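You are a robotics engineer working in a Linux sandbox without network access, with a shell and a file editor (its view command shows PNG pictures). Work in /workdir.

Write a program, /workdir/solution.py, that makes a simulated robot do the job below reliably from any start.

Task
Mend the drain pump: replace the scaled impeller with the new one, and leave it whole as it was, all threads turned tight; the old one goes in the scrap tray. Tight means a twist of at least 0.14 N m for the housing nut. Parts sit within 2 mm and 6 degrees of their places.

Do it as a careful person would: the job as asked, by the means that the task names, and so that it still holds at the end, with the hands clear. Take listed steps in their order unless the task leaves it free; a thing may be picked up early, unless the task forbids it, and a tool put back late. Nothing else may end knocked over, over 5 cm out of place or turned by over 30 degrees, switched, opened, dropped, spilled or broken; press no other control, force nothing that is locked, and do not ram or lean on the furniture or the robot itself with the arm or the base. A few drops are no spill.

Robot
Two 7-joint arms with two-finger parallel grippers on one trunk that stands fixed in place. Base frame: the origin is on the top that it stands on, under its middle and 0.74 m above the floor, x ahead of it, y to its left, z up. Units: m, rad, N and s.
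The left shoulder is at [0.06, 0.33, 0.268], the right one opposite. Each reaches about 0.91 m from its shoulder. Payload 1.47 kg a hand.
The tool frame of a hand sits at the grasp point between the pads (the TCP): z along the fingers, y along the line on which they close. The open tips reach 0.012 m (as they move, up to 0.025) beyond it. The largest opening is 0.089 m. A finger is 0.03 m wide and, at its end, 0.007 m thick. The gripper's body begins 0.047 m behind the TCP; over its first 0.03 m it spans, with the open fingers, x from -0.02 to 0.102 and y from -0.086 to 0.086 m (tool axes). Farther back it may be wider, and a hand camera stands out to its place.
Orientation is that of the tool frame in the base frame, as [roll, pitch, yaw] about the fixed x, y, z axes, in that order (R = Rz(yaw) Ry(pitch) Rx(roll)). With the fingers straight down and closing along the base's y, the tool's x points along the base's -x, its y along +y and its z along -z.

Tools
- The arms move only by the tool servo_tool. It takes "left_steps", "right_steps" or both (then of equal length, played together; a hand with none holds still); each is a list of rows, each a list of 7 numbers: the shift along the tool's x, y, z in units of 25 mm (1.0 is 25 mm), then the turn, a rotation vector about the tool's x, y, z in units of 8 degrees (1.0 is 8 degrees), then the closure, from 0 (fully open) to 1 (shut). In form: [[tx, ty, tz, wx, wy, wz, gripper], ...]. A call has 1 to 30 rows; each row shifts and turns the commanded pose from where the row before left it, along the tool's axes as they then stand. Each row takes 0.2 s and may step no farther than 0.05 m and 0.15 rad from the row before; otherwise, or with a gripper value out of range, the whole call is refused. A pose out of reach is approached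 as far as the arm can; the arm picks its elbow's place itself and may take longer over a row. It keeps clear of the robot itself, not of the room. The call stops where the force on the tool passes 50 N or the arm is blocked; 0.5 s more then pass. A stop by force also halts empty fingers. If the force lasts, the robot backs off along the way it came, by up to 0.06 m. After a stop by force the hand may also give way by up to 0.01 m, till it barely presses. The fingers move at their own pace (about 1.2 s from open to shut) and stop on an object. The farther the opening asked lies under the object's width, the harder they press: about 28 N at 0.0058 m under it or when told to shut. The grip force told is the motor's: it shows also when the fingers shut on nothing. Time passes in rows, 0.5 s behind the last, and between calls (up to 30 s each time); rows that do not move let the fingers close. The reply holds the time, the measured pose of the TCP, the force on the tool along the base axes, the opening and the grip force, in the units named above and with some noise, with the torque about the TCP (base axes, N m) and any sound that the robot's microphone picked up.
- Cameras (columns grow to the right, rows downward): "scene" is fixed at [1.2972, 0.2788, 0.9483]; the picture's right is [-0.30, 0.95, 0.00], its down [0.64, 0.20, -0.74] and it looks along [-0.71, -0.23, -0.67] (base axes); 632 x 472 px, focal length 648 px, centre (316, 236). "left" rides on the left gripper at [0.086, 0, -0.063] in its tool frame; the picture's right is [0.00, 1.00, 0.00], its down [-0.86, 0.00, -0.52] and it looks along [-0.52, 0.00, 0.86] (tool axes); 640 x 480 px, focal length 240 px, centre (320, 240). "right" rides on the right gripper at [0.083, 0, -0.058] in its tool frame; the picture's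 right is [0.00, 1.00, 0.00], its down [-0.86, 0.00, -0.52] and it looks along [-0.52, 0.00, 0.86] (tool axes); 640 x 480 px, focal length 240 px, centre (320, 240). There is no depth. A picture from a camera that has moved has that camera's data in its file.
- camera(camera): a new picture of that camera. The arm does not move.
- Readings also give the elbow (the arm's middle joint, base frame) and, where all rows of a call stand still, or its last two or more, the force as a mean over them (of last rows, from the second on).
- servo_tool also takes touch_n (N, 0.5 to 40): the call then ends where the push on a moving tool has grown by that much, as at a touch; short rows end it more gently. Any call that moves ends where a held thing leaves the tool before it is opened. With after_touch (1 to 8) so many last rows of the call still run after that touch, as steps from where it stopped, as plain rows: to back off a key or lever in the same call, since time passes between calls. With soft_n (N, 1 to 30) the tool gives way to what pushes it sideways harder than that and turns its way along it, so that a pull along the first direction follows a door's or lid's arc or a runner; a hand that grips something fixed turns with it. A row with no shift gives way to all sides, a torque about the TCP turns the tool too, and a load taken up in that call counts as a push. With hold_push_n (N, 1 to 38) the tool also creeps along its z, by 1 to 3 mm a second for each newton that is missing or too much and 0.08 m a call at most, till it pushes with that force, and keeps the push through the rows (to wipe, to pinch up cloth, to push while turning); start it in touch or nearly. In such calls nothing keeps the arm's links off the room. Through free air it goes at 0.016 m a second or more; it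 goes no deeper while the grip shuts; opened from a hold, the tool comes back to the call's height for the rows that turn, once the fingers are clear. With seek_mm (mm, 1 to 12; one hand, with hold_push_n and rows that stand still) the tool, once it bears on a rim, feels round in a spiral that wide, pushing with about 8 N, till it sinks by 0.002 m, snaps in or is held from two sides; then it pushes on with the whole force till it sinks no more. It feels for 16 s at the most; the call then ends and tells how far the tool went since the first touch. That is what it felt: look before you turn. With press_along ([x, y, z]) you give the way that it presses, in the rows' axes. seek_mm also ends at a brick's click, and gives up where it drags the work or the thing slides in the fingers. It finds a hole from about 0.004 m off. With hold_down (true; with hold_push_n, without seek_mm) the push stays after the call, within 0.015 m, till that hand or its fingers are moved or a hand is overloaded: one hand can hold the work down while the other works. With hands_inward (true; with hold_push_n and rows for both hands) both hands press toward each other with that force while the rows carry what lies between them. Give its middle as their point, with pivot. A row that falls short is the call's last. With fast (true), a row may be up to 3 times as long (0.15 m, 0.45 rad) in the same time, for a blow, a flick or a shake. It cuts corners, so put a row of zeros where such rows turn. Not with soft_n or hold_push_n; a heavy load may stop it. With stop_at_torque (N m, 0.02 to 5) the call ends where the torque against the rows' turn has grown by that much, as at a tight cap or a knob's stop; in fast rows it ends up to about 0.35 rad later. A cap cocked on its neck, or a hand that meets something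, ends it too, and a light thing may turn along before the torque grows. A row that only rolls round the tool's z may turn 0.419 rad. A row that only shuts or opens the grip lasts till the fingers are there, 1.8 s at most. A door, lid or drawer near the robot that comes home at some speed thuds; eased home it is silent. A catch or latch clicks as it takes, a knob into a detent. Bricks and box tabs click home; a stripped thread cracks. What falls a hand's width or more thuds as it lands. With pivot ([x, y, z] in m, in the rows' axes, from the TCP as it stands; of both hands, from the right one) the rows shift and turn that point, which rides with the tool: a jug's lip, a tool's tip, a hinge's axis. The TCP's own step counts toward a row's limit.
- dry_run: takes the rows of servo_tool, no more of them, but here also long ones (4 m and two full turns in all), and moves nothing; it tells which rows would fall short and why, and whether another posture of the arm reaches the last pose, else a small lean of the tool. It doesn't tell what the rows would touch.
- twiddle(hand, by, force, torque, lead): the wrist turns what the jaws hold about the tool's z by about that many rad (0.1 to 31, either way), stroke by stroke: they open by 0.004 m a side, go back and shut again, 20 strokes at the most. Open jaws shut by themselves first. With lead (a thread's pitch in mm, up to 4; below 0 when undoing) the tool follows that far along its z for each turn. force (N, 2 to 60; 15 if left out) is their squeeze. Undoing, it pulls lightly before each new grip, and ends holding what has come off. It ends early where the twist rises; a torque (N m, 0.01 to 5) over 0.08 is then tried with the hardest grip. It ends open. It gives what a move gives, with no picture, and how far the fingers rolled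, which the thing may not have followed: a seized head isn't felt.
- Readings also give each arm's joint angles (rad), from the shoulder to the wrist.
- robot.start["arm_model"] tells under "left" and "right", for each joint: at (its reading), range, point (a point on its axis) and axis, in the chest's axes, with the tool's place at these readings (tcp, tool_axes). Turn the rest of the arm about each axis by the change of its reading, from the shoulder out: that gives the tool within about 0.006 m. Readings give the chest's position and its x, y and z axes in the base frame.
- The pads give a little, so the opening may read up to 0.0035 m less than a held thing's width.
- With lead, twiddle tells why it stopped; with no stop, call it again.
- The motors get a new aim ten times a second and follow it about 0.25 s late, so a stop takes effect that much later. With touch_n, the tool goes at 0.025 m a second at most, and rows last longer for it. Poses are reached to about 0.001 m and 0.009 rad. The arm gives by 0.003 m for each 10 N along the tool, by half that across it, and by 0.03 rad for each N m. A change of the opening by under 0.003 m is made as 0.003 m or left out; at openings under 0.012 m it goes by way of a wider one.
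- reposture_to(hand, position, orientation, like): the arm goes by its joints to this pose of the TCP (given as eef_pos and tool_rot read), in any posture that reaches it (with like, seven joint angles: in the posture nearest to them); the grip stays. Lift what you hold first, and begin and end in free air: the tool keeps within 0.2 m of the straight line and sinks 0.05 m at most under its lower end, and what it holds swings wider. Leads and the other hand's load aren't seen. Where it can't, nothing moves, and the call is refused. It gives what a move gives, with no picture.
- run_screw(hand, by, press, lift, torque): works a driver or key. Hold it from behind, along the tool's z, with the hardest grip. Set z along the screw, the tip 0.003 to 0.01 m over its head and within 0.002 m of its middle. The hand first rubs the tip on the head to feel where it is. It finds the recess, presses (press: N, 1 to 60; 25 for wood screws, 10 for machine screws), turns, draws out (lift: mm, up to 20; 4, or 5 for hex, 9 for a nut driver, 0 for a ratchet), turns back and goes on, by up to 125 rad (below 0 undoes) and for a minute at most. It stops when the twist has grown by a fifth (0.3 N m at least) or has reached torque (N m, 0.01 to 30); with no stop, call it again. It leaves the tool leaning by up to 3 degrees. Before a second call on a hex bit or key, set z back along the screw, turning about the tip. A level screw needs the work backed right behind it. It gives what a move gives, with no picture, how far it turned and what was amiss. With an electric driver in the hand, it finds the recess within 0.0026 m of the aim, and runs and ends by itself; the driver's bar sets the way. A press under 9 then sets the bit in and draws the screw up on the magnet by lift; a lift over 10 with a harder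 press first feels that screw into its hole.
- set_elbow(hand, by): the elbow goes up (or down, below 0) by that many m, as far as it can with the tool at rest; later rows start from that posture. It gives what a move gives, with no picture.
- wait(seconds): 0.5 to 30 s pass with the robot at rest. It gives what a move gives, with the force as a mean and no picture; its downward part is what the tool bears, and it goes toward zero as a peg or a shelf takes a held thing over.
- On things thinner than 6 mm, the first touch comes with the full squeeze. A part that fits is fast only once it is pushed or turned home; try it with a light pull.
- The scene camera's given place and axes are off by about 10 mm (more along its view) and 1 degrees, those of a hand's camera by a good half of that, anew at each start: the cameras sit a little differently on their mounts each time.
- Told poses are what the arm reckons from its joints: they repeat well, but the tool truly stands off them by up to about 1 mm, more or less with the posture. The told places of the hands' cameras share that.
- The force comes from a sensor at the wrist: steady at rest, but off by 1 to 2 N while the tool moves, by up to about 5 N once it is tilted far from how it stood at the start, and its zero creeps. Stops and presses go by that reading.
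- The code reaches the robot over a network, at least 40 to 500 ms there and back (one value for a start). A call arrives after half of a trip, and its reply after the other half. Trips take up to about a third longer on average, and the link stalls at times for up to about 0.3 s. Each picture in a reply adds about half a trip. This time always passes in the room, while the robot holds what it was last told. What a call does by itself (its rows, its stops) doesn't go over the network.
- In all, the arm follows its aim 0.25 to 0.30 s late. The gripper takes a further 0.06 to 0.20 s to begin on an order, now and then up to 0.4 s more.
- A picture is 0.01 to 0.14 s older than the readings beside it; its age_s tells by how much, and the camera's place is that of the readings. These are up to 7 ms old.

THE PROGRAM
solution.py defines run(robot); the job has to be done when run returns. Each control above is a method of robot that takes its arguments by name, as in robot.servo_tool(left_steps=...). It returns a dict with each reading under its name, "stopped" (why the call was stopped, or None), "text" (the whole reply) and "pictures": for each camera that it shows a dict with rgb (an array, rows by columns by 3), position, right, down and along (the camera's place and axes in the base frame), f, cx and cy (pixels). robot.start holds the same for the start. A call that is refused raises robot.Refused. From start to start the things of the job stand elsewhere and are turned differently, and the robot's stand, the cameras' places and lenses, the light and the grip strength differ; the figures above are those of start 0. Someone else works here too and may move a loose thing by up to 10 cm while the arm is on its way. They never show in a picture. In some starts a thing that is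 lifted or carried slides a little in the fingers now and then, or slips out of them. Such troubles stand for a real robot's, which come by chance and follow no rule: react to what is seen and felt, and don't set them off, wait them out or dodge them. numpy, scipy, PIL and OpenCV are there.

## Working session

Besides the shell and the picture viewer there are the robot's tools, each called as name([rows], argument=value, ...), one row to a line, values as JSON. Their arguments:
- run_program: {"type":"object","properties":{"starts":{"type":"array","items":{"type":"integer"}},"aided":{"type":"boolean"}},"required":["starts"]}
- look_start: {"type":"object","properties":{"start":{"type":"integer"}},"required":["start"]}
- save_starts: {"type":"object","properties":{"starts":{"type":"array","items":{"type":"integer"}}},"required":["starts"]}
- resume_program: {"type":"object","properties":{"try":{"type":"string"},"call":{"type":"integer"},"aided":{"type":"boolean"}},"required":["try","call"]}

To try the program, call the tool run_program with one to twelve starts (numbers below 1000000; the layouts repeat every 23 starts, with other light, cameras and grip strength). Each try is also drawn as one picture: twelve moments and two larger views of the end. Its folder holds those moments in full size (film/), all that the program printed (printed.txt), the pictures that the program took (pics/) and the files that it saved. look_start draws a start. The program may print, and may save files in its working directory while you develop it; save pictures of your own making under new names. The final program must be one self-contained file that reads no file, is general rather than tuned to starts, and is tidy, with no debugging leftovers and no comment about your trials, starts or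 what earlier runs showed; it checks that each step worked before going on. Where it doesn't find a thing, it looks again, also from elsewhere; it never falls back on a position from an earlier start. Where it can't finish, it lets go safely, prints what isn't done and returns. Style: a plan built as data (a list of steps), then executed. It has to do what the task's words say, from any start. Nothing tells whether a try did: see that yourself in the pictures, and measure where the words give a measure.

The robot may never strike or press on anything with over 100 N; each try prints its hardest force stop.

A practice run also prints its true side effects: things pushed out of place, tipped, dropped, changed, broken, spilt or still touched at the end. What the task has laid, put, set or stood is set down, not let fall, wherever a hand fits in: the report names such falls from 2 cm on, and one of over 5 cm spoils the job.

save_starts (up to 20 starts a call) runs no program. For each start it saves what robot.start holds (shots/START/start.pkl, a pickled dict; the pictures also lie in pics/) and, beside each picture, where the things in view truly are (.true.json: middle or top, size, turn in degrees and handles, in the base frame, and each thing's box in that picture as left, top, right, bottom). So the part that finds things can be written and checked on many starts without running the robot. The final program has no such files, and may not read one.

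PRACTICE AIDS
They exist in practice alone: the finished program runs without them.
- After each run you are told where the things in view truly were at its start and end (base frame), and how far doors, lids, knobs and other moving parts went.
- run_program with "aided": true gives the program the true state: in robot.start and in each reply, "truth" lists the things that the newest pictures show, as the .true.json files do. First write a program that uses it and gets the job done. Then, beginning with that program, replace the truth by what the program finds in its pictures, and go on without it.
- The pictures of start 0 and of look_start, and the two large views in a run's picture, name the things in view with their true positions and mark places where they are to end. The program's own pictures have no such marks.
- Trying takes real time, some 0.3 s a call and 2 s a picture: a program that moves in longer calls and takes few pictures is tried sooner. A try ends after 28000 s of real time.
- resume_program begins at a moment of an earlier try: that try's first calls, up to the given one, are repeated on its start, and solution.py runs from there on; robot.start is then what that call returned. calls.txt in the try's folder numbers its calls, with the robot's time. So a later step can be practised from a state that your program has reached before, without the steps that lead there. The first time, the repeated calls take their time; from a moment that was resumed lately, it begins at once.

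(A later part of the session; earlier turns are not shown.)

```bash
cd /workdir; cat src/c_motion.py
```

```text
# ---------------------------------------------------------------------------- keeping clear

POLE = np.array([(-0.012 - 0.26 * (z - 0.1), 0.0, z, 0.028) for z in np.arange(0.12, 0.9, 0.025)]
                + [(x, 0.0, 0.112, 0.03) for x in np.arange(-0.07, 0.04, 0.021)])
POLE_FOOT = Thing("pole", np.zeros(3), ((0.052, 0.0, 0.09),))
ARM_BASE = ((0.068, 0.0, 0.3),)
ARM_MARGIN = 0.035            # the robot keeps its arms this far apart
FINGERTIP = 0.025             # beyond the TCP, with the jaws nearly shut
FINGER_WIDTH = 0.03
WIDEST = 0.0888
UNKNOWN_HEIGHT = 0.29         # what may stand on the table before it has been surveyed


def ball_gap(centres, balls):
    return (np.linalg.norm(centres[..., None, :] - balls[:, :3], axis=-1) - balls[:, 3]).min(-1)


def leaflet_gap(centres, leaflet):
    """Distance from the wedge that the leaflet and its stand fill, less a margin."""
    x, y, yaw = leaflet
    relative = centres - (x, y, 0.0)
    along, behind, z = relative @ heading(yaw), relative @ heading(yaw + np.pi / 2), relative[..., 2]
    slope = LEAFLET_DEPTH / LEAFLET_HEIGHT - np.tan(LEAFLET_LEAN)
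    profile = np.max([z * np.sin(LEAFLET_LEAN) - behind * np.cos(LEAFLET_LEAN),
                      (behind - LEAFLET_DEPTH + slope * z) / np.hypot(1, slope), z - LEAFLET_HEIGHT], 0)
    beside = np.abs(along) - LEAFLET_WIDTH / 2
    return np.where((profile > 0) & (beside > 0), np.hypot(profile, beside), np.maximum(profile, beside)) - 0.015


def meets_leaflet(eye, rays, leaflet):
    """Which rays end on the leaflet's face, whose paper and prints look like the parts."""
    x, y, yaw = leaflet
    normal = leaning(yaw + np.pi / 2, np.pi / 2 + LEAFLET_LEAN)
    run = ((x, y, 0.0) - eye) @ normal / (rays @ normal + 1e-9)
    ends = eye + run[..., None] * rays
    return (run > 0) & (ends[..., 2] > 0) & (leaflet_gap(ends, leaflet) < 0)


def hand_balls(opening, hold):
    """Balls (x, y, z, radius; tool frame) that cover the wrist, the hand and the foot of what it holds."""
    jaw = max(opening, hold.width if hold else 0.0) / 2
    balls = [(0, 0, -0.21, 0.055), (0, 0, -0.16, 0.052), (0, 0, -0.1, 0.05), (0.072, 0, -0.078, 0.036)]
    for side in (-1, 1):
        balls += [(0, side * (0.03 + 0.46 * jaw), -0.085, 0.036), (0, side * (jaw + 0.016), -0.035, 0.022),
                  (0, side * (jaw + 0.006), -0.006, 0.017),
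                  (0.008, side * (jaw + 0.003), 0.017, 0.008), (-0.008, side * (jaw + 0.003), 0.017, 0.008)]
    if hold:
        size, plane = NUT.radius, np.linalg.svd([hold.axis])[2][1:]
        radius = max(hold.part.drums[0][0], size)
        rim = (radius - size) * heading(np.arange(16) * np.pi / 8)[:, :2] @ plane
        outlet = (hold.part.radius - size) * heading(-hold.yaw)
        balls += [(*centre, size) for centre in hold.foot + (size - 0.002) * hold.axis + np.vstack([rim, outlet])]
    return np.array(balls, float)


class Room:
    """What is known to stand round the arms."""

    def __init__(self):
        self.arms = []
        self.table = None
        self.leaflet = None
        self.pump = None         # one drum round the whole of it
        self.pump_body = []
        self.tray = None
        self.parts = []
        self.strays = []         # things that were only felt

    def other(self, arm):
        return self.arms[1 - self.arms.index(arm)]

    def things(self, but=(), closely=False):
        """What stands on the table, with the pump as a whole or, closely, piece by piece."""
        places = ("table", "fallen", "tray", "pump") if closely else ("table", "fallen")
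        things = (closely and self.pump_body or [self.pump]) + [self.tray] + self.strays
        things += [part for part in self.parts if part.place in places]
        return [thing for thing in things if thing is not None and thing not in but]

    def fit_pump(self):
        """Make the drum round the pump as tall as what is on it."""
        tops = [part.foot[2] + part.kind.height for part in self.parts if part.place == "pump"]
        self.pump.drums = ((PUMP_RADIUS, 0.0, max([0.086] + tops) + 0.002),)

    def clearance(self, points, things):
        """How far points are from the pole, the leaflet and the given things."""
        gaps = [ball_gap(points, POLE)] + [thing.gap(points) for thing in [POLE_FOOT, *things]]
        if self.leaflet is not None:
            gaps.append(leaflet_gap(points, self.leaflet))
        return np.min(gaps, 0)

    def gaps(self, arm, joints, opening, things, other_parked=True):
        """For each set of joint angles, the least gap between the arm and the things or the robot."""
        centres, radii = arm.balls(joints, opening)
        other = self.other(arm)
        other_centres, other_radii = other.balls((other.parking if other_parked else other.joints)[None], WIDEST)
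        gaps = self.clearance(centres, [other.base] + things)
        gaps = np.minimum(gaps, ball_gap(centres, np.c_[other_centres[0], other_radii + ARM_MARGIN]))
        hand, bulky = slice(arm.LINK_BALLS, None), radii > 0.02
        gaps[:, hand] = np.minimum(gaps[:, hand], arm.base.gap(centres[:, hand]))
        gaps[:, bulky] = np.minimum(gaps[:, bulky], centres[:, bulky, 2])
        if self.table is None:
            gaps[:, hand] = np.minimum(gaps[:, hand], centres[:, hand, 2] - UNKNOWN_HEIGHT)
        return (gaps - radii).min(1)

    def in_sight(self, point, eyes, things):
        """Which of the eyes have nothing between them and a point."""
        return self.clearance(point + np.linspace(0.05, 1, 40)[:, None, None] * (eyes - point), things).min(0) > 0

    def unhidden(self, view, points, part):
        """Which points a view shows clear of the fingers, of things in front and of things like the part."""
        pixels, rays = view.project(points), unit(points - view.eye)
        clear = ((pixels > 0) & (pixels < (2 * view.middle[0], FINGER_ROW))).all(-1)
        for thing in self.things([part], closely=True) + [arm.base for arm in self.arms]:
            level = -np.inf if thing.colour is part.colour else points[..., 2].mean() - thing.foot[2]
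            drums = [(radius, bottom, min(top, view.eye[2])) for radius, bottom, top in thing.drums if top > level]
            if drums:
                clear &= ray_gap(view.eye, rays, thing.foot, thing.axis, drums) > 0.003
        return clear & ~meets_leaflet(view.eye, rays, self.leaflet)

    def inland(self):
        """How far each cell of the grid lies from the table's edge."""
        return ndimage.distance_transform_edt(on_table(self.table > 1.5)) * CELL

    def levels_under(self, part, point):
        """The lowest and the highest level on which a part can rest with its middle near a point."""
        heights = np.arange(0.0, point[2] + 0.01, 0.001)
        ground = patch(at_height(point, 0.0), part.radius + 0.008, 0.005).reshape(-1, 3)
        gaps = np.min([thing.gap(ground[:, None] + heights[:, None] * UP) for thing in self.things([part], True)], 0)
        close = distance_map(point, ground) < 0.02
        return ((gaps <= 0) * heights).max(1).min(), ((gaps[close] < 0.004) * heights).max() + 0.003 + part.radius / 5

    def floor_under(self, point):
        return TRAY_FLOOR if replace(self.tray, hollow=False).gap(at_height(point, 0.0)) < 0 else 0.0


# ---------------------------------------------------------------------------- the arms

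SWIVELS = (0.0, -0.5, 0.5, -1.0)      # settings of the third joint, which swings the elbow aside
TRAVEL_HEIGHTS = np.arange(0.10, 0.43, 0.02)
DETOURS = np.vstack([size * heading(np.arange(8) * np.pi / 4) for size in (0.06, 0.14)])
PARKINGS = ((1.95, -0.95), (-2.2, -0.95))    # first joint and bearing of the hand
ROLL_ROW = 0.41
WIDEST_ROLL = 2.4
LEAN = 0.25                           # of the upper arm, outwards, while the hand is raised


class Link:
    """The robot, with its latest readings."""

    def __init__(self, robot):
        self.robot = robot
        self.readings = robot.start

    def call(self, tool, **arguments):
        try:
            reply = getattr(self.robot, tool)(**arguments)
        except self.robot.Refused as refusal:
            raise Refusal(f"{tool} was refused: {refusal}") from None
        if "left_eef_pos" in reply:
            self.readings = reply
        return reply


class Arm:
    """One arm: its readings, its kinematics and its moves."""
    LINK_BALLS = 10

    def __init__(self, name, link, room):
        self.name, self.link, self.room = name, link, room
        start = link.robot.start
        model, chest = start["arm_model"][name], np.array(start["chest position"])
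        self.zero = np.array(model["at"])
        self.limits = np.array(model["range"]).T
        self.pivots = np.array(model["point"]) + chest
        self.hinges = np.array(model["axis"]) / np.linalg.norm(model["axis"], axis=1, keepdims=True)
        self.zero_pose = np.array(model["tcp"]) + chest, np.array(model["tool_axes"]).T
        self.side = np.sign(self.hinges[0, 2])
        self.base = Thing(name + " base", at_height(self.pivots[0], 0.0), ARM_BASE)
        self.mount = np.zeros(6)
        self.gains = np.ones(3)
        self.tint = None         # known once the camera is calibrated
        self.opening = WIDEST
        self.hold = None
        self.aim = self.point, self.axes
        self.parking = self.raised(*PARKINGS[0]).joints
        self.parked = False
        self.tried = []          # joint angles that the present step has gone for
        self.arrival = None      # the point in free air where its latest way across ended

    def reading(self, key):
        return np.array(self.link.readings[f"{self.name}_{key}"], float)

    @property
    def point(self):
        return self.reading("eef_pos")

    @property
    def axes(self):
        return Rotation.from_euler("xyz", self.reading("tool_rot")).as_matrix()

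    @property
    def joints(self):
        return self.reading("joint angles")

    @property
    def width(self):
        return float(self.reading("gripper_width"))

    @property
    def twist(self):
        return float(self.reading("torque")[2])

    def bearing(self, point):
        """A point's direction from the arm's base; it counts inwards from straight ahead."""
        return self.side * float(azimuth(point - self.base.foot))

    # kinematics

    def forward(self, joints):
        """The joints' pivots and hinges and the tool's point and axes, for rows of joint angles."""
        turn, shift = np.tile(np.eye(3), (len(joints), 1, 1)), np.zeros((len(joints), 3))
        pivots, hinges = [], []
        for pivot, hinge, angle in zip(self.pivots, self.hinges, (joints - self.zero).T):
            pivots.append(turn @ pivot + shift)
            hinges.append(turn @ hinge)
            turn = turn @ Rotation.from_rotvec(angle[:, None] * hinge).as_matrix()
            shift = pivots[-1] - turn @ pivot
        return np.stack(pivots, 1), np.stack(hinges, 1), turn @ self.zero_pose[0] + shift, turn @ self.zero_pose[1]

    def inverse(self, points, axes, seeds, keep_swivel=False):
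        """Joint angles near the seeds for tool poses, and which of the poses they reach."""
        joints, free = np.array(seeds, float), [joint for joint in range(7) if joint != 2 or not keep_swivel]
        for _ in range(25):
            pivots, hinges, tool, tool_axes = self.forward(joints)
            error = np.c_[points - tool, 0.3 * Rotation.from_matrix(axes @ tool_axes.swapaxes(1, 2)).as_rotvec()]
            if np.abs(error).max() < 1e-4:
                break
            rates = np.concatenate([np.cross(hinges, tool[:, None] - pivots), 0.3 * hinges], 2)[:, free]
            damped = rates @ rates.swapaxes(1, 2) + 1e-4 * np.eye(len(free))
            step = np.linalg.solve(damped, rates @ error[..., None])[..., 0]
            joints[:, free] += step / np.maximum(1, np.abs(step).max(1, keepdims=True) / 0.4)
        joints[:, 6] = wrap(joints[:, 6])
        inside = ((joints > self.limits[0] + 0.02) & (joints < self.limits[1] - 0.02)).all(1)
        return joints, inside & (np.abs(error).max(1) < 1e-3) & (joints[:, 3] > 0.6)

    def follow(self, points, axes):
        """The joint angles that the arm passes on its way through tool poses; None if the wrist runs out of room."""
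        joints = [self.joints[None]]
        for point, pose in zip(points, axes):
            reached, good = self.inverse(point[None], pose[None], joints[-1])
            if not good[0] or reached[0, 5] < 0.25 or abs(reached[0, 6]) > 2.9:
                return None
            joints.append(reached)
        return np.vstack(joints[1:])

    def seeds(self, points, axes, swivel):
        bearing = azimuth(points - self.base.foot)
        seeds = np.tile([0.0, 0.0, swivel, 2.0, 0.0, 1.2, 0.0], (len(points), 1))
        seeds[:, 0] = self.side * bearing - 0.8 * swivel
        seeds[:, 6] = self.side * wrap(bearing - yaw_of(axes))
        return seeds

    def balls(self, joints, opening):
        """Centres and radii of balls that cover the links, and then the hand."""
        pivots, hinges, tool, axes = self.forward(joints)
        shoulder, elbow, wrist = pivots[:, 1], pivots[:, 3], pivots[:, 5]
        links = [shoulder + 0.085 * self.side * hinges[:, 1], elbow - 0.06 * self.side * hinges[:, 3]]
        links += [shoulder + share * (elbow - shoulder) for share in (0.35, 0.7, 1.0)]
        links += [wrist - back * hinges[:, 4] * self.side for back in (0.34, 0.27, 0.2, 0.13, 0.065)]
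        hand = hand_balls(opening, self.hold)
        centres = [np.stack(links + [wrist], 1), tool[:, None] + hand[:, :3] @ axes.swapaxes(1, 2)]
        return np.concatenate(centres, 1), np.r_[[0.052] * (self.LINK_BALLS + 1), hand[:, 3]]

    def postures(self, poses, opening, things, backs=(0.03, 0.06, 0.1), least=0.004):
        """The postures, best first, that take one of the poses (point, axes, cost) and can back out of it."""
        if not poses:
            return []
        points, axes, cost = (np.array(column * len(SWIVELS)) for column in zip(*poses))
        seeds = np.vstack([self.seeds(points[:len(poses)], axes[:len(poses)], swivel) for swivel in SWIVELS])
        joints, good = self.inverse(points, axes, seeds, keep_swivel=True)
        good &= (np.abs(joints[:, 6]) < 2.8) & (joints[:, 3] > 1.05) & (joints[:, 3] < 3.05) & (joints[:, 5] > 0.3)
        gaps = np.where(good, self.room.gaps(self, joints, opening, things), -1.0)
        for back in backs:
            left = gaps > least
            if left.any():
                behind, good = self.inverse(points[left] - back * axes[left, :, 2], axes[left], joints[left])
                gaps[left] = np.minimum(gaps[left], np.where(good, self.room.gaps(self, behind, opening, things), -1.0))
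        change = np.abs(joints - self.joints)
        cost = cost + 3 * ramp(gaps, 0.03, 0.0) + 3 * ramp(gaps, 0.004, -0.004) + 0.6 * np.abs(joints[:, 2])
        cost += 0.1 * joints[:, 6] ** 2 + (0.5 * (change[:, 2] + change[:, 6]) if self.hold else 0.1 * change[:, 6])
        for tried in self.tried:
            cost += np.abs(joints - tried).max(1) < 0.3
        return [Posture(points[i], axes[i], joints[i]) for i in np.argsort(cost) if gaps[i] > least]

    def turning_room(self, point):
        """The upright posture at a nut that leaves most room to roll, and how far it may each way."""
        rolls = np.arange(-2.7, 2.71, 0.1)
        best, best_worth, things = (None, 0.0), 0.0, self.room.things(but=[self.room.pump])
        for swivel in SWIVELS:
            points = point + np.array([0.0, 0.035, 0.07])[:, None] * UP
            axes = np.tile(pointing_down(self.side * self.bearing(point)), (3, 1, 1))
            joints, good = self.inverse(points, axes, self.seeds(points, axes, swivel), keep_swivel=True)
            rolled = np.repeat(joints[:, None], len(rolls), 1)
            rolled[..., 6] = rolls
            gaps = self.room.gaps(self, rolled.reshape(-1, 7), NUT.opening, things).reshape(3, -1).min(0)
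            spare = ndimage.distance_transform_edt(np.r_[0, gaps > 0.002, 0])[1:-1] * 0.1 - 0.1
            worth = (np.minimum(spare, WIDEST_ROLL) - 0.02 * np.abs(rolls) - 0.2 * abs(swivel)) * good.all()
            middle = np.argmax(worth)
            if worth[middle] > best_worth:
                yaw = yaw_of(self.forward(rolled[0, [middle]])[3][0])
                best = Posture(point, pointing_down(yaw), rolled[0, middle]), float(min(spare[middle], WIDEST_ROLL))
                best_worth = worth[middle]
        return best

    # moves

    def row(self, shift=(0, 0, 0), turn=(0, 0, 0)):
        closure = 1 - self.opening / WIDEST
        return [float(value) for value in (*np.divide(shift, 0.025), *np.degrees(turn) / 8, closure)]

    def rows_through(self, points, axes):
        """Rows that take the aim through a series of tool poses."""
        froms = np.vstack([[self.aim[0]], points[:-1]]), np.vstack([[self.aim[1]], axes[:-1]])
        return [self.row((point - last) @ stand, Rotation.from_matrix(stand.T @ pose).as_rotvec())
                for point, pose, last, stand in zip(points, axes, *froms)]

    def line(self, point, axes=None, pace=0.03):
        """Rows that take the tool straight to a point, by at most pace each, while it turns to the axes."""
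        here, now = self.aim
        turn = np.zeros(3) if axes is None else Rotation.from_matrix(now.T @ axes).as_rotvec()
        count = int(max(np.linalg.norm(point - here) / pace, np.linalg.norm(turn) / 0.14)) + 1
        shares = np.arange(1, count + 1)[:, None] / count
        return self.rows_through(here + shares * (point - here), now @ Rotation.from_rotvec(shares * turn).as_matrix())

    def roll(self, angle, pace=ROLL_ROW):
        """Rows that turn the downward tool about itself; angles above zero undo a nut."""
        count = int(abs(angle) / pace) + 1
        return [self.row(turn=(0, 0, -angle / count))] * count

    def jaws(self, opening):
        self.opening = opening
        return [self.row()]

    def still(self):
        """Rows in which the arm catches up with its aim."""
        return [self.row()] * 2

    def play(self, rows, **guards):
        """Run rows. True where a guard ended them; any other stop is trouble."""
        for first in range(0, len(rows), 30):
            point, axes = self.aim
            for row in np.array(rows[first:first + 30]):
                point = point + axes @ row[:3] * 0.025
                axes = axes @ Rotation.from_rotvec(np.radians(row[3:6]) * 8).as_matrix()
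            stop = self.send("servo_tool", (point, axes), **{self.name + "_steps": rows[first:first + 30]}, **guards)
            if stop and (not guards or "blocked" in stop):
                raise Trouble(f"the {self.name} arm was {stop}")
            if stop:
                return True
        return False

    def send(self, tool, aim, **arguments):
        """Call a tool that moves the arm to a new aim; gives why it was stopped, if it was."""
        stop = self.link.call(tool, **arguments)["stopped"]
        lost = stop or "hold_push_n" in arguments or np.linalg.norm(aim[0] - self.point) > 0.004
        self.aim, self.parked = (self.point, self.axes) if lost else aim, False
        if self.hold and (self.width < self.hold.width / 2 or "left the tool" in (stop or "")):
            part = self.hold.part
            part.foot, part.yaw, part.place = at_height(self.point, 0.0), yaw_of(self.axes) + self.hold.yaw, "lost"
            self.hold = None
            raise Trouble(f"the {part.name} slipped out of the fingers")
        return stop

    def release(self):
        self.hold = None
        self.play(self.jaws(min(WIDEST, max(self.opening, self.width + 0.012))))

    def move(self, point, axes=None, pace=0.03, **guards):
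        """Go straight to a pose. True where a guard ended the move."""
        for _ in range(2):
            if self.play(self.line(point, axes, pace) + [self.row()], **guards):
                return True
            if np.linalg.norm(point - self.point) < 0.003:
                return False
            self.aim = self.point, self.axes
        raise NoWay(f"the {self.name} arm falls short")

    def shift(self, shift, pace=0.03, **guards):
        return self.move(self.aim[0] + shift, pace=pace, **guards)

    def back(self, distance, **guards):
        return self.shift(-distance * self.aim[1][:, 2], **guards)

    def way_is_clear(self, stops):
        """True if a way keeps its distance; it may begin closer than that, if it gets no closer."""
        path = np.vstack([np.linspace(a, b, 16) for a, b in zip(stops, stops[1:])])
        gaps = self.room.gaps(self, path, self.opening, self.room.things(), other_parked=False)
        clear = gaps > max(0.001, min(0.012, gaps[0] - 0.002, gaps[-1] - 0.002))
        leaving = np.cumprod(~clear & (gaps > gaps[0] - 0.002)) > 0
        heights = self.forward(path)[2][:, 2]
        return (clear | leaving).all() and heights.min() > min(heights[0], heights[-1], 0.15) - 0.03

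    def swing(self, goal):
        """Go to joint angles, in arcs that are short enough to stay near their chords."""
        if np.abs(goal - self.joints).max() < 0.01:
            return
        count = int(np.abs(goal - self.joints)[:4].max() / 1.3) + 1
        for joints in np.linspace(self.joints, goal, count + 1)[1:]:
            steps = int(np.abs(joints - self.joints).sum() / 0.07) + 1
            _, _, points, axes = self.forward(np.linspace(self.joints, joints, steps + 1)[1:])
            angles = Rotation.from_matrix(axes[-1]).as_euler("xyz")
            try:
                stop = self.send("reposture_to", (points[-1], axes[-1]), hand=self.name, position=points[-1].tolist(),
                                 orientation=angles.tolist(), like=joints.tolist())
            except Refusal:
                stop = self.play(self.rows_through(points, axes) + [self.row()])
            if stop:
                raise Trouble(f"the {self.name} arm was {stop}")

    def column(self, point, axes, seed):
        """The heights that the tool reaches from a point straight up, each with its joint angles."""
        heights = np.r_[point[2], TRAVEL_HEIGHTS[TRAVEL_HEIGHTS > point[2] + 0.003]]
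        joints, good = self.inverse(np.array([at_height(point, height) for height in heights]),
                                    np.tile(axes, (len(heights), 1, 1)), np.tile(seed, (len(heights), 1)))
        gaps = self.room.gaps(self, joints, self.opening, self.room.things(closely=True))
        count = max(1, int(np.cumprod(good & (gaps > min(gaps[0], 0.0) - 0.003)).sum()))
        return list(zip(heights[:count], joints[:count]))

    def routes(self, point, goal):
        """Ways to a point over a posture, the plainest first: a height to rise to and joint angles to pass."""
        here, legs = self.point, []
        columns = self.column(here, self.axes, self.joints), self.column(point, goal.axes, goal.joints)
        for level in sorted({max(height, TRAVEL_HEIGHTS[0]) for column in columns for height, _ in column}):
            (height, first), (_, last) = ([column[0], *(stop for stop in column if stop[0] <= level)][-1]
                                          for column in columns)
            legs.append((height, first, last))
            yield height, [first, last]
        for height, first, last in legs:
            yield height, [first, self.raised(first[0], self.bearing(here), first[6]).joints,
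                           self.raised(last[0], self.bearing(point), last[6]).joints, last]
        for height, first, last in legs[1::2]:
            _, _, middle, axes = self.forward((first + last)[None] / 2)
            vias, good = self.inverse(middle + DETOURS, np.repeat(axes, len(DETOURS), 0),
                                      np.tile((first + last) / 2, (len(DETOURS), 1)))
            for via in vias[good]:
                for roll in (via[6], first[6], last[6]):
                    yield height, [first, np.r_[via[:6], roll], last]

    def travel(self, goals, back=0.0):
        """Rise, swing over and come down to some way before the first posture that has a clear way; gives it."""
        for goal in goals[:5]:
            point = goal.backed(back)
            self.tried.append(goal.joints)
            for height, stops in self.routes(point, goal):
                if self.way_is_clear(stops):
                    self.arrival = None
                    if height > self.point[2] + 0.002:
                        self.move(at_height(self.aim[0], height))
                    for stop in stops[1:]:
                        self.swing(stop)
                    if np.linalg.norm(point - self.aim[0]) + np.abs(goal.axes - self.aim[1]).max() > 0.001:
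                        self.move(point, goal.axes)
                    self.arrival = point
                    return goal
        raise NoWay(f"the {self.name} arm has no clear way")

    def curve(self, goal, back, bend, bow=0.0, twist=0.0):
        """Points and axes of a way for the tool to some way before a posture.

        It curves round the arm's base the more, the greater bend is. Halfway, it is shifted sideways by bow,
        and the wrist is rolled on by twist.
        """
        here, point = self.aim[0], goal.backed(back)
        length = (1 + bend / 2) * apart(here, point) + 2 * abs(bow)
        count = int(max(length / 0.01, (np.abs(goal.joints - self.joints).sum() + 3 * abs(twist)) / 0.12)) + 2
        hump = np.sin(np.linspace(0, np.pi, count))[:, None]
        _, _, arc, axes = self.forward(np.linspace(self.joints, goal.joints, count) + twist * hump * np.eye(7)[6])
        points = np.linspace(here, point, count) + bend * (arc - np.linspace(arc[0], arc[-1], count))
        return points + bow * hump * heading(azimuth(point - here) + np.pi / 2), axes

    def skim(self, goal, back, points, axes):
        """Carry a part along a curve to some way before a posture, low over what lies between, if that is open."""
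        point, things = goal.backed(back), self.room.things(closely=True)
        balls, heights = hand_balls(self.opening, self.hold), np.arange(0.03, 0.22, 0.003)
        centres = (points * (1, 1, 0))[:, None] + balls[:, :3] @ axes.swapaxes(1, 2) + heights[:, None, None, None] * UP
        gaps = np.minimum(self.room.clearance(centres, things), centres[..., 2] - 0.018) - balls[:, 3]
        needed = ((gaps.min(2) < 0.009) * heights[:, None]).max(0) + 0.003
        spacing = np.linalg.norm(points[:, None, :2] - points[:, :2], axis=-1)
        points[:, 2] = (needed - 1.5 * np.maximum(spacing - 0.012, 0.0)).max(1)
        joints = self.follow(points, axes)
        if joints is None:
            return False
        steps = int(abs(goal.joints[2] - joints[-1, 2]) / 0.3 + 0.5) + 1
        swivels, good = self.inverse(points[[-1] * steps], axes[[-1] * steps],
                                     np.linspace(joints[-1], goal.joints, steps), keep_swivel=True)
        if not good.all() or self.room.gaps(self, np.vstack([joints, swivels]), self.opening, things).min() < 0.004:
            return False
        self.tried.append(goal.joints)
        self.arrival = None
        self.play(self.line(points[0], axes[0]) + self.rows_through(points, axes)[1:] + [self.row()])
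        for stop in swivels[1:]:
            self.swing(stop)
        self.move(point, goal.axes)
        self.arrival = point
        return True

    def back_out(self):
        """Where the hand has gone down among the things, bring it up again; open, unless it carries a part."""
        if self.arrival is not None and self.point[2] < self.arrival[2] - 0.003:
            if not self.hold:
                self.release()
            self.move(self.arrival, touch_n=15)

    def raised(self, shoulder, bearing, roll=0.0):
        """The posture with the forearm level and the hand high over the table, pointing down."""
        lean, swivel = -np.copysign(LEAN, shoulder), bearing - shoulder
        joints = np.array([[shoulder, lean, swivel, 1.57 - lean * np.cos(swivel), 0.0, 1.57, roll]])
        for _ in range(5):
            _, hinges, point, axes = self.forward(joints)
            fingers = axes[0, :, 2]
            joints[0, 4:6] += np.linalg.lstsq(np.cross(hinges[0, 4:6], fingers).T, -UP - fingers, rcond=None)[0]
        return Posture(point[0], axes[0], joints[0])

    def park(self):
        """Stand aside, with the shoulder's bulge turned away from the middle of the table."""
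        if self.parked:
            return
        for shoulder, bearing in PARKINGS:
            try:
                self.travel([self.raised(shoulder, bearing)])
            except NoWay:
                continue
            self.parking, self.parked = self.joints, True
            return
        raise NoWay(f"the {self.name} arm cannot stand aside")

    def picture(self):
        return self.link.call("camera", camera=self.name)["pictures"][self.name]

    def look(self):
        ground = GRID[::4, ::4][self.room.table[::4, ::4] > 1.5]
        return View(self.picture(), self.mount, self.gains, self.tint, ground)
```

```bash
cd /workdir; sed -n 1,380p src/d_job.py
```

```text
# ---------------------------------------------------------------------------- the job

HOVER = 0.055                 # of an empty hand over a part
LOW = 0.02                    # of a held part over the table
OVER_GUIDE = 0.013            # of a held part over the studs or the shaft
UPRIGHT = (0.0,)
ANY_TILT = tuple(np.radians([0, -10, 10, -20, 20]))
CROSS_TILTS = tuple(np.radians([-33, -25, -17, -10, 0, 15, 30, 44, 52, 60, 68]))
SWEEPS = ((-1.5, -0.7, 0.1, 0.75, 1.3), (-1.1, -0.3, 0.45, 1.05, 1.45))
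CURVES = tuple(product((0.0, 1.0), (0.0, 0.03, -0.03, 0.07, -0.07), (0.0, 0.8, -0.8)))     # bend, bow and twist
FIRM_STEPS = 5                # the twist wavers as the fingers slide over a nut's flats, so it is read this often
ATTEMPTS = 12


def neck_poses(kind, foot, axis, yaws, tilts):
    """Poses of the tool, with their costs, in which the fingers are round the neck of a part."""
    align = Rotation.from_rotvec(np.arccos(axis[2]) * heading(azimuth(axis) + np.pi / 2)).as_matrix()
    poses = []
    for tilt, yaw in product(tilts, yaws):
        axes, slant = align @ pointing_down(yaw, tilt), abs(np.sin(tilt))
        poses.append((foot + (kind.pinch + FINGER_WIDTH / 2 * slant) * axis - FINGERTIP * axes[:, 2], axes, 4 * slant))
    return poses


def cross_poses(part, yaws, most=180):
    """Poses in which the fingers' lower corners are round the drum of a toppled part that stands out most.

    Only those count from which tilting the tool leaves the part leaning by so many degrees at most.
    """
    radius, level = max(((radius, (bottom + top) / 2) for radius, bottom, top in part.drums),
                        key=lambda drum: 2 * drum[0] + drum[1] * part.axis[2])
    handle = part.foot + level * part.axis
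    depth = min(handle[2] - lowest(part.foot, part.axis, part.drums) - 0.0025, 1.2 * radius)
    poses = []
    for tilt, yaw in product(CROSS_TILTS, yaws):
        axes, inset = pointing_down(yaw, tilt), depth / (np.cos(tilt) + abs(np.sin(tilt)))
        tips = handle + axes @ (np.sign(tilt) * (FINGER_WIDTH / 2 - inset), (part.middle - handle) @ axes[:, 1], inset)
        last_tilt, lean = righting(part.axis @ axes)
        skew = abs(part.axis @ axes[:, 1] * (part.axis @ heading(yaw)))
        if np.degrees(lean) <= most:
            poses.append((tips - FINGERTIP * axes[:, 2], axes, 3 * lean + 12 * skew + (abs(tilt) + abs(last_tilt)) / 2))
    return poses


def rescue_ways(part):
    """Openings of the jaws, each with its poses, for taking up a fallen part; the first one stands it up."""
    kind, ways = part.kind, []
    if part.lean < 0.8 or kind is HOUSING:
        ways += [(kind.opening, neck_poses(kind, part.foot, part.axis, YAWS, ANY_TILT))]
    if kind is not HOUSING:
        yaws = azimuth(part.axis) + np.array(YAWS)
        across = yaws if abs(part.axis[2]) > 0.97 else yaws[::12]
        ways += [(2 * kind.radius + 0.012, cross_poses(part, across, kind.steady)),
                 (2 * kind.radius + 0.012, cross_poses(part, across)),
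                 (np.hypot(2 * kind.radius, kind.height) + 0.008, cross_poses(part, yaws))]
    return ways


class Job:
    """The steps of the job. Each one starts from the known state, so it can be tried again."""

    def __init__(self, robot):
        self.room, link = Room(), Link(robot)
        self.arms = self.room.arms = [Arm(name, link, self.room) for name in ("left", "right")]
        self.worker = None
        self.sweeps = 0
        self.views = []          # of the latest two sweeps
        self.parts = {}
        self.kept_free = {}

    @property
    def hands(self):
        return self.worker, self.room.other(self.worker)

    def use(self, arm):
        self.room.other(arm).park()
        return arm

    # finding out how things stand

    def sweep(self):
        """Take pictures of the table with each hand in turn, from high above it, and balance their colours."""
        bearings, views = SWEEPS[self.sweeps % len(SWEEPS)], []
        arms = sorted(self.arms, key=lambda arm: arm.side * arm.point[1])
        shoulders = {arm: np.clip(arm.joints[0], -1.6, 1.4) for arm in arms}
        for arm in arms:
            arm.travel([arm.raised(shoulders[arm], -0.7)])
        for arm in arms:
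            pictures = []
            for bearing in bearings:
                arm.travel([arm.raised(shoulders[arm], bearing)])
                pictures.append(arm.picture())
            arm.travel([arm.raised(shoulders[arm], -0.7)])
            if not self.sweeps:
                arm.gains = white_balance([View(picture, arm.mount) for picture in pictures], arm.base)
            views += [View(picture, arm.mount, arm.gains) for picture in pictures]
        self.sweeps, self.views = self.sweeps + 1, self.views[-len(views):] + views

    def read_views(self):
        """Map the table and what stands on it from the sweeps' pictures; gives the new impeller's foot."""
        table = map_table(self.views)
        if self.room.pump is None:
            middle, bearing, score = spot_pump(self.views, table)
            if score < 1.0:
                raise Trouble("the pump is not in sight")
            pump = Thing("pump", middle, ((PUMP_RADIUS, 0.0, 0.112),), bearing + np.pi)
        else:
            pump = self.room.pump
        elsewhere = on_table(table) & (distance_map(pump.foot) > 0.09)
        tray, tray_sure = peak(tray_score(self.views) * elsewhere)
        impeller, impeller_sure = peak(impeller_score(self.views) * elsewhere)
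        others = [POLE_FOOT, Thing("scrap tray", tray, ((0.06, 0.0, 0.0),)), *(arm.base for arm in self.arms)]
        leaflet = spot_leaflet(table, pump, others)
        if tray_sure < 1.5 or leaflet is None or (impeller_sure < 1.0 and self.sweeps < 2):
            raise Trouble("the scrap tray, the leaflet or the new impeller is not in plain sight")
        self.room.table, self.room.pump, self.room.leaflet = table, pump, leaflet
        self.room.tray = Box("scrap tray", tray, size=TRAY_SIZE, hollow=True)
        return impeller

    def survey(self):
        """Map the table from the pictures so far, or else from more of them; gives the new impeller's foot."""
        if self.views:
            with suppress(Trouble):
                return self.read_views()
        self.sweep()
        return self.read_views()

    def look_at(self, point, height, arms, earlier=()):
        """A view of a point from above, from another side than the earlier ones; None where no arm gets there."""
        poses, eyes = [], []
        for rise, yaw, slant in product((0.0, 0.04, 0.08), YAWS, (0.0, 0.055)):
            tool = at_height(point, height + rise) + (slant - 0.045) * heading(yaw)
            likeness = ramp(min([np.pi] + [abs(wrap(yaw - view.yaw)) for view in earlier]), 2.0, 0.0)
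            poses.append((tool, pointing_down(yaw), 30 * (rise + slant) + 5 * likeness))
            eyes.append(tool + 0.085 * heading(yaw) + 0.06 * UP)
        seen = self.room.in_sight(point, np.array(eyes), self.room.things(closely=True))
        poses = [(tool, axes, cost + 8 * (not clear)) for (tool, axes, cost), clear in zip(poses, seen)]
        for arm in arms:
            postures = arm.postures(poses, arm.opening, self.room.things(), backs=(), least=0.015)
            with suppress(NoWay):
                if postures:
                    self.use(arm).travel(postures)
                    return arm.look()
        return None

    def calibrate_on_pump(self, arm):
        pump, views = self.room.pump, []
        for height in (0.2, 0.165, 0.165, 0.19, 0.17, 0.18):
            view = self.look_at(pump.foot + 0.12 * UP, height, [arm], views)
            views += [view] if view else []
            fit = len(views) >= 4 and calibrate(views, pump.foot, pump.yaw, 0.02)
            if fit:
                arm.mount[:], pump.foot, pump.yaw = fit
                arm.tint = housing_tint(views, pump.foot)
                return
        raise Trouble(f"the {arm.name} hand has no good view of the nuts")

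    def measure(self):
        """Choose the working arm, set both cameras right and list the parts."""
        pump = self.room.pump
        grips = nut_seats(pump.foot, pump.yaw) + (NUT.pinch + FINGERTIP) * UP

        def fitness(arm):
            turning_room = min(arm.turning_room(grip)[1] for grip in grips)
            shoulder_room = float(self.room.clearance(arm.pivots[1], []))
            return min(turning_room, 1.2) + 4 * min(shoulder_room, 0.16) - abs(apart(arm.base.foot, pump.foot) - 0.4)

        self.worker = max(self.arms, key=fitness)
        for arm in self.hands[::-1]:
            if arm.tint is None:
                self.calibrate_on_pump(arm)
        self.list_parts(self.survey())
        self.find_tray()

    def list_parts(self, new_impeller):
        pump = self.room.pump

        def add(name, kind, colour, locator, place, yaw=0.0):
            home = at_height(place, kind.seat)
            self.parts[name] = Part(name, home, kind.drums, yaw, UP, colour, kind, locator, home, yaw)
            return self.parts[name]

        for name, seat in zip(NUTS, nut_seats(pump.foot, pump.yaw)):
            add(name, NUT, View.golden, locate_nut, seat)
        add("scaled impeller", IMPELLER, View.mottled, locate_scaled, pump.foot)
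        new = add("new impeller", IMPELLER, View.plain, locate_impeller, pump.foot, pump.yaw + np.pi / 6)
        new.foot, new.place = new_impeller, "table"
        housing = add("housing", HOUSING, View.plain, locate_housing, pump.foot, pump.yaw)
        housing.grip_yaws = [yaw for yaw in np.radians([0, 120, -120])
                             if self.grips(self.worker, housing, yaws=[housing.yaw + yaw])]
        self.room.parts, self.room.pump_body = list(self.parts.values()), pump_body(pump.foot, pump.yaw)
        for part, takers in ((housing, [self.worker]), (new, self.arms)):
            for spot in islice(self.free_spots(part, takers), 1):
                self.kept_free[part.kind] = Thing("spot", spot, ((max(part.radius, 0.04), 0.0, 0.0),))

    def lookouts(self, point):
        """Points to look at: the given one from two sides, and then ever farther ones all over the table."""
        spots = GRID[::36, ::36][self.room.table[::36, ::36] > 0]
        return [at_height(point, 0.0)] * 2 + list(spots[np.argsort(distance_map(point, spots))])

    def find_tray(self):
        tray, views = self.room.tray, []
        for point in self.lookouts(tray.foot):
            view = self.look_at(point + 0.03 * UP, 0.2, self.hands, views[-1:])
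            found = view and locate_tray(view, Area(point, 0.15))
            views += [view] if view else []
            if found:
                tray.foot, tray.yaw = found
                return
        raise DeadEnd("the scrap tray cannot be found")

    def locate(self, view, part, reach, yaw=None):
        """Measure exactly where an upright part stands. True if it is within reach of where it was."""
        twins = [each.foot for each in self.room.things([part]) if each.colour is part.colour]
        found = part.locator(view, Area(part.foot, reach, twins, yaw))
        if found:
            part.foot, part.yaw = found
        return bool(found)

    def spot(self, views, part, area):
        """The likeliest place for a part's middle on the table or on the pump, or None."""
        inland, pump = self.room.inland(), self.room.pump.foot

        def bearing(points):
            low = (look_up(inland, points) > 0.006 + points[..., 2]) & (points[..., 2] < 0.03)
            open_air = self.room.clearance(points, [arm.base for arm in self.arms]) > 0
            return (low | (distance_map(pump, points) < 0.06 + part.radius)) & open_air

        middle, score = spot_part(views, part, self.room, area, bearing)
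        return middle if score > 0.3 else None

    def inspect(self, part, guess):
        """Look at a place from three sides. True if the part is there; its pose is then noted."""
        views = []
        for _ in range(3):
            view = self.look_at(guess, 0.11 + guess[2], self.hands, views)
            views += [view] if view else []
            guess = self.spot(views, part, Area(at_height(guess, 0.0), 0.05)) if views else None
            if guess is None:
                return False
        sighting = Sighting(views, part, guess, self.room)
        foot, axis = sighting.pose(self.room.levels_under(part, guess))
        if sighting.match(foot, axis) < 0.6 or self.room.clearance(foot + part.kind.height / 2 * axis, []) < -0.01:
            return False
        part.foot, part.axis, part.place = foot, axis, "fallen"
        floor = self.room.floor_under(part.middle)
        on_stud = part.home + THREAD_LENGTH * UP
        if lowest(foot, axis, part.drums) < floor + 0.006:
            self.settle(part, floor, views[-1])
        elif part.kind is NUT and np.linalg.norm(part.middle - on_stud - NUT.height / 2 * UP) < 0.003:
            part.foot, part.axis, part.place, part.turned = on_stud, UP, "pump", THREAD_TURN
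        return True

    def settle(self, part, floor, view):
        """Bring the pose of a part that touches the floor under it in line with how it can lie there."""
        middle, rest = part.middle, min(np.radians(part.kind.rests), key=lambda rest: abs(rest - part.lean))
        clear = self.room.clearance(middle, self.room.things([part], closely=True)) > part.radius + 0.006
        if abs(rest - part.lean) < (0.27 if rest > 1 or clear else 0.07) and not 0 < rest < 1:
            part.axis = leaning(azimuth(part.axis), rest)
        part.foot = middle - part.kind.height / 2 * part.axis
        part.foot[2] += floor - lowest(part.foot, part.axis, part.drums)
        if part.lean == 0 and floor == 0 and self.locate(view, part, 0.006):
            part.place = "table"

    def search(self, part):
        """Find a part that is not where it should be, wherever it lies and however."""
        part.place, views, points = "lost", [], self.lookouts(part.foot)
        for count in (8, len(points)):
            checked = []
            for point in points[:count]:
                view = self.look_at(point + 0.01 * UP, 0.2, self.hands, views[-1:])
                guess = self.spot([view], part, Area(point, 0.25, checked)) if view else None
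                views += [view] if view else []
                if guess is not None:
                    if self.inspect(part, guess):
                        return
                    checked.append(guess)
        raise DeadEnd(f"the {part.name} cannot be found")

    # picking up and setting down

    def grips(self, arm, part, foot=None, yaws=None, tilts=UPRIGHT):
        """The postures, best first, in which an arm's fingers are round an upright part's neck."""
        foot = part.foot if foot is None else foot
        yaws = part.yaw + np.array(part.grip_yaws) if yaws is None else yaws
        things = self.room.things(but=[part, self.room.pump if foot[2] > 0.03 else None])
        return arm.postures(neck_poses(part.kind, foot, UP, yaws, tilts), part.kind.opening, things)

    def grasp(self, arm, part, grip, widths):
        """From before a part, go in round it and shut the jaws on it. A loose part that is missed is lost."""
        touched = arm.move(grip.point, touch_n=6)
        place, part.place = part.place, "pump" if part.place == "pump" else "lost"
        if touched and np.linalg.norm(grip.point - arm.point) > 0.003:
            raise Trouble(f"the fingers met something on their way to the {part.name}")
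        arm.play(arm.jaws(0.0))
        if not widths[0] - 0.003 < arm.width < widths[1] + 0.003:
            raise Trouble(f"the {part.name} is not between the fingers")
        part.place = place

    def note_hold(self, arm, part):
        """Note how a gripped part sits in the jaws, which centre it between them."""
        middle, axis = (part.middle - arm.point) @ arm.axes * (1, 0, 1), part.axis @ arm.axes
        arm.hold = Hold(part, middle - part.kind.height / 2 * axis, axis, part.yaw - yaw_of(arm.axes),
                        arm.width, exact=part.place != "fallen")
        part.place = "hand"
        self.room.fit_pump()

    def lift(self, arm, part):
        """Take the gripped part off what bears it."""
        place = part.place
        rise = {"pump": part.kind.guide + OVER_GUIDE - part.foot[2], "table": LOW}.get(place, 0.035)
        self.note_hold(arm, part)
        if arm.back(rise, touch_n=20):
            part.place = place if place == "pump" else "lost"
            arm.release()
            raise Trouble(f"the {part.name} is stuck")

    def pick(self, arm, part, grips):
        """Pick an upright part off the pump or, after a last look, off the table."""
        self.use(arm).play(arm.jaws(part.kind.opening))
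        grip = arm.travel(grips, HOVER)
        if part.place == "table":
            if not self.locate(arm.look(), part, 0.015, part.yaw):
                part.place = "lost"
                raise Trouble(f"the {part.name} is not where it was")
            grip.point = neck_poses(part.kind, part.foot, UP, [yaw_of(grip.axes)], [tilt_of(grip.axes)])[0][0]
            arm.move(grip.backed(HOVER))
        self.grasp(arm, part, grip, [part.kind.neck] * 2)
        self.lift(arm, part)

    def rescue_grips(self, part, ways, margins=(0.002, -0.003)):
        """Arms, each with an opening and postures, that can take up a part as it has fallen; the best first."""
        things = self.room.things([part], closely=True)
        for least, (opening, poses), arm in product(margins, ways, self.hands):
            grips = arm.postures(poses, opening, things, (0.025, HOVER), least)
            if grips:
                yield arm, opening, grips

    def rescue(self, part):
        """Take up a fallen part and set it on a free spot, as near to upright as one grip allows."""
        for arm, opening, grips in self.rescue_grips(part, rescue_ways(part)):
            try:
                self.use(arm).play(arm.jaws(opening))
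                self.grasp(arm, part, arm.travel(grips, HOVER), (0.013, opening - 0.006))
            except NoWay:
                arm.back_out()
                continue
            self.lift(arm, part)
            self.lay_down(arm, self.worker)
            return
        neighbours = [each for each in self.room.parts if each.place == "table"
                      and apart(each.foot, part.foot) < each.radius + part.radius + 0.05]
        if not neighbours:
            part.place = "lost"
            raise Trouble(f"the {part.name} cannot be reached where it lies")
        self.take(self.worker, min(neighbours, key=lambda each: apart(each.foot, part.foot)))
        self.lay_down(self.worker)

    def recover(self, part):
        """Get a part that has gone astray to stand on the table again."""
        for _ in range(6):
            if part.place == "lost":
                self.search(part)
            if part.place != "fallen":
                return
            self.rescue(part)
        raise Trouble(f"the {part.name} does not stand up")

    def take(self, arm, part):
        """Get a part upright into an arm's jaws, by way of a free spot where it cannot be had so."""
        for holder in self.arms:
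            hold = holder.hold
            if hold and not (holder is arm and hold.part is part and hold.exact and abs(hold.axis[0]) < 0.05):
                self.lay_down(holder, arm)
        self.recover(part)
        if part.place != "hand" and not self.grips(arm, part):
            options = [(each, self.grips(each, part, tilts=ANY_TILT)) for each in (arm, self.room.other(arm))]
            options = [(each, grips) for each, grips in options if grips]
            if options:
                helper, grips = min(options, key=lambda option: round(abs(tilt_of(option[1][0].axes)), 2))
```

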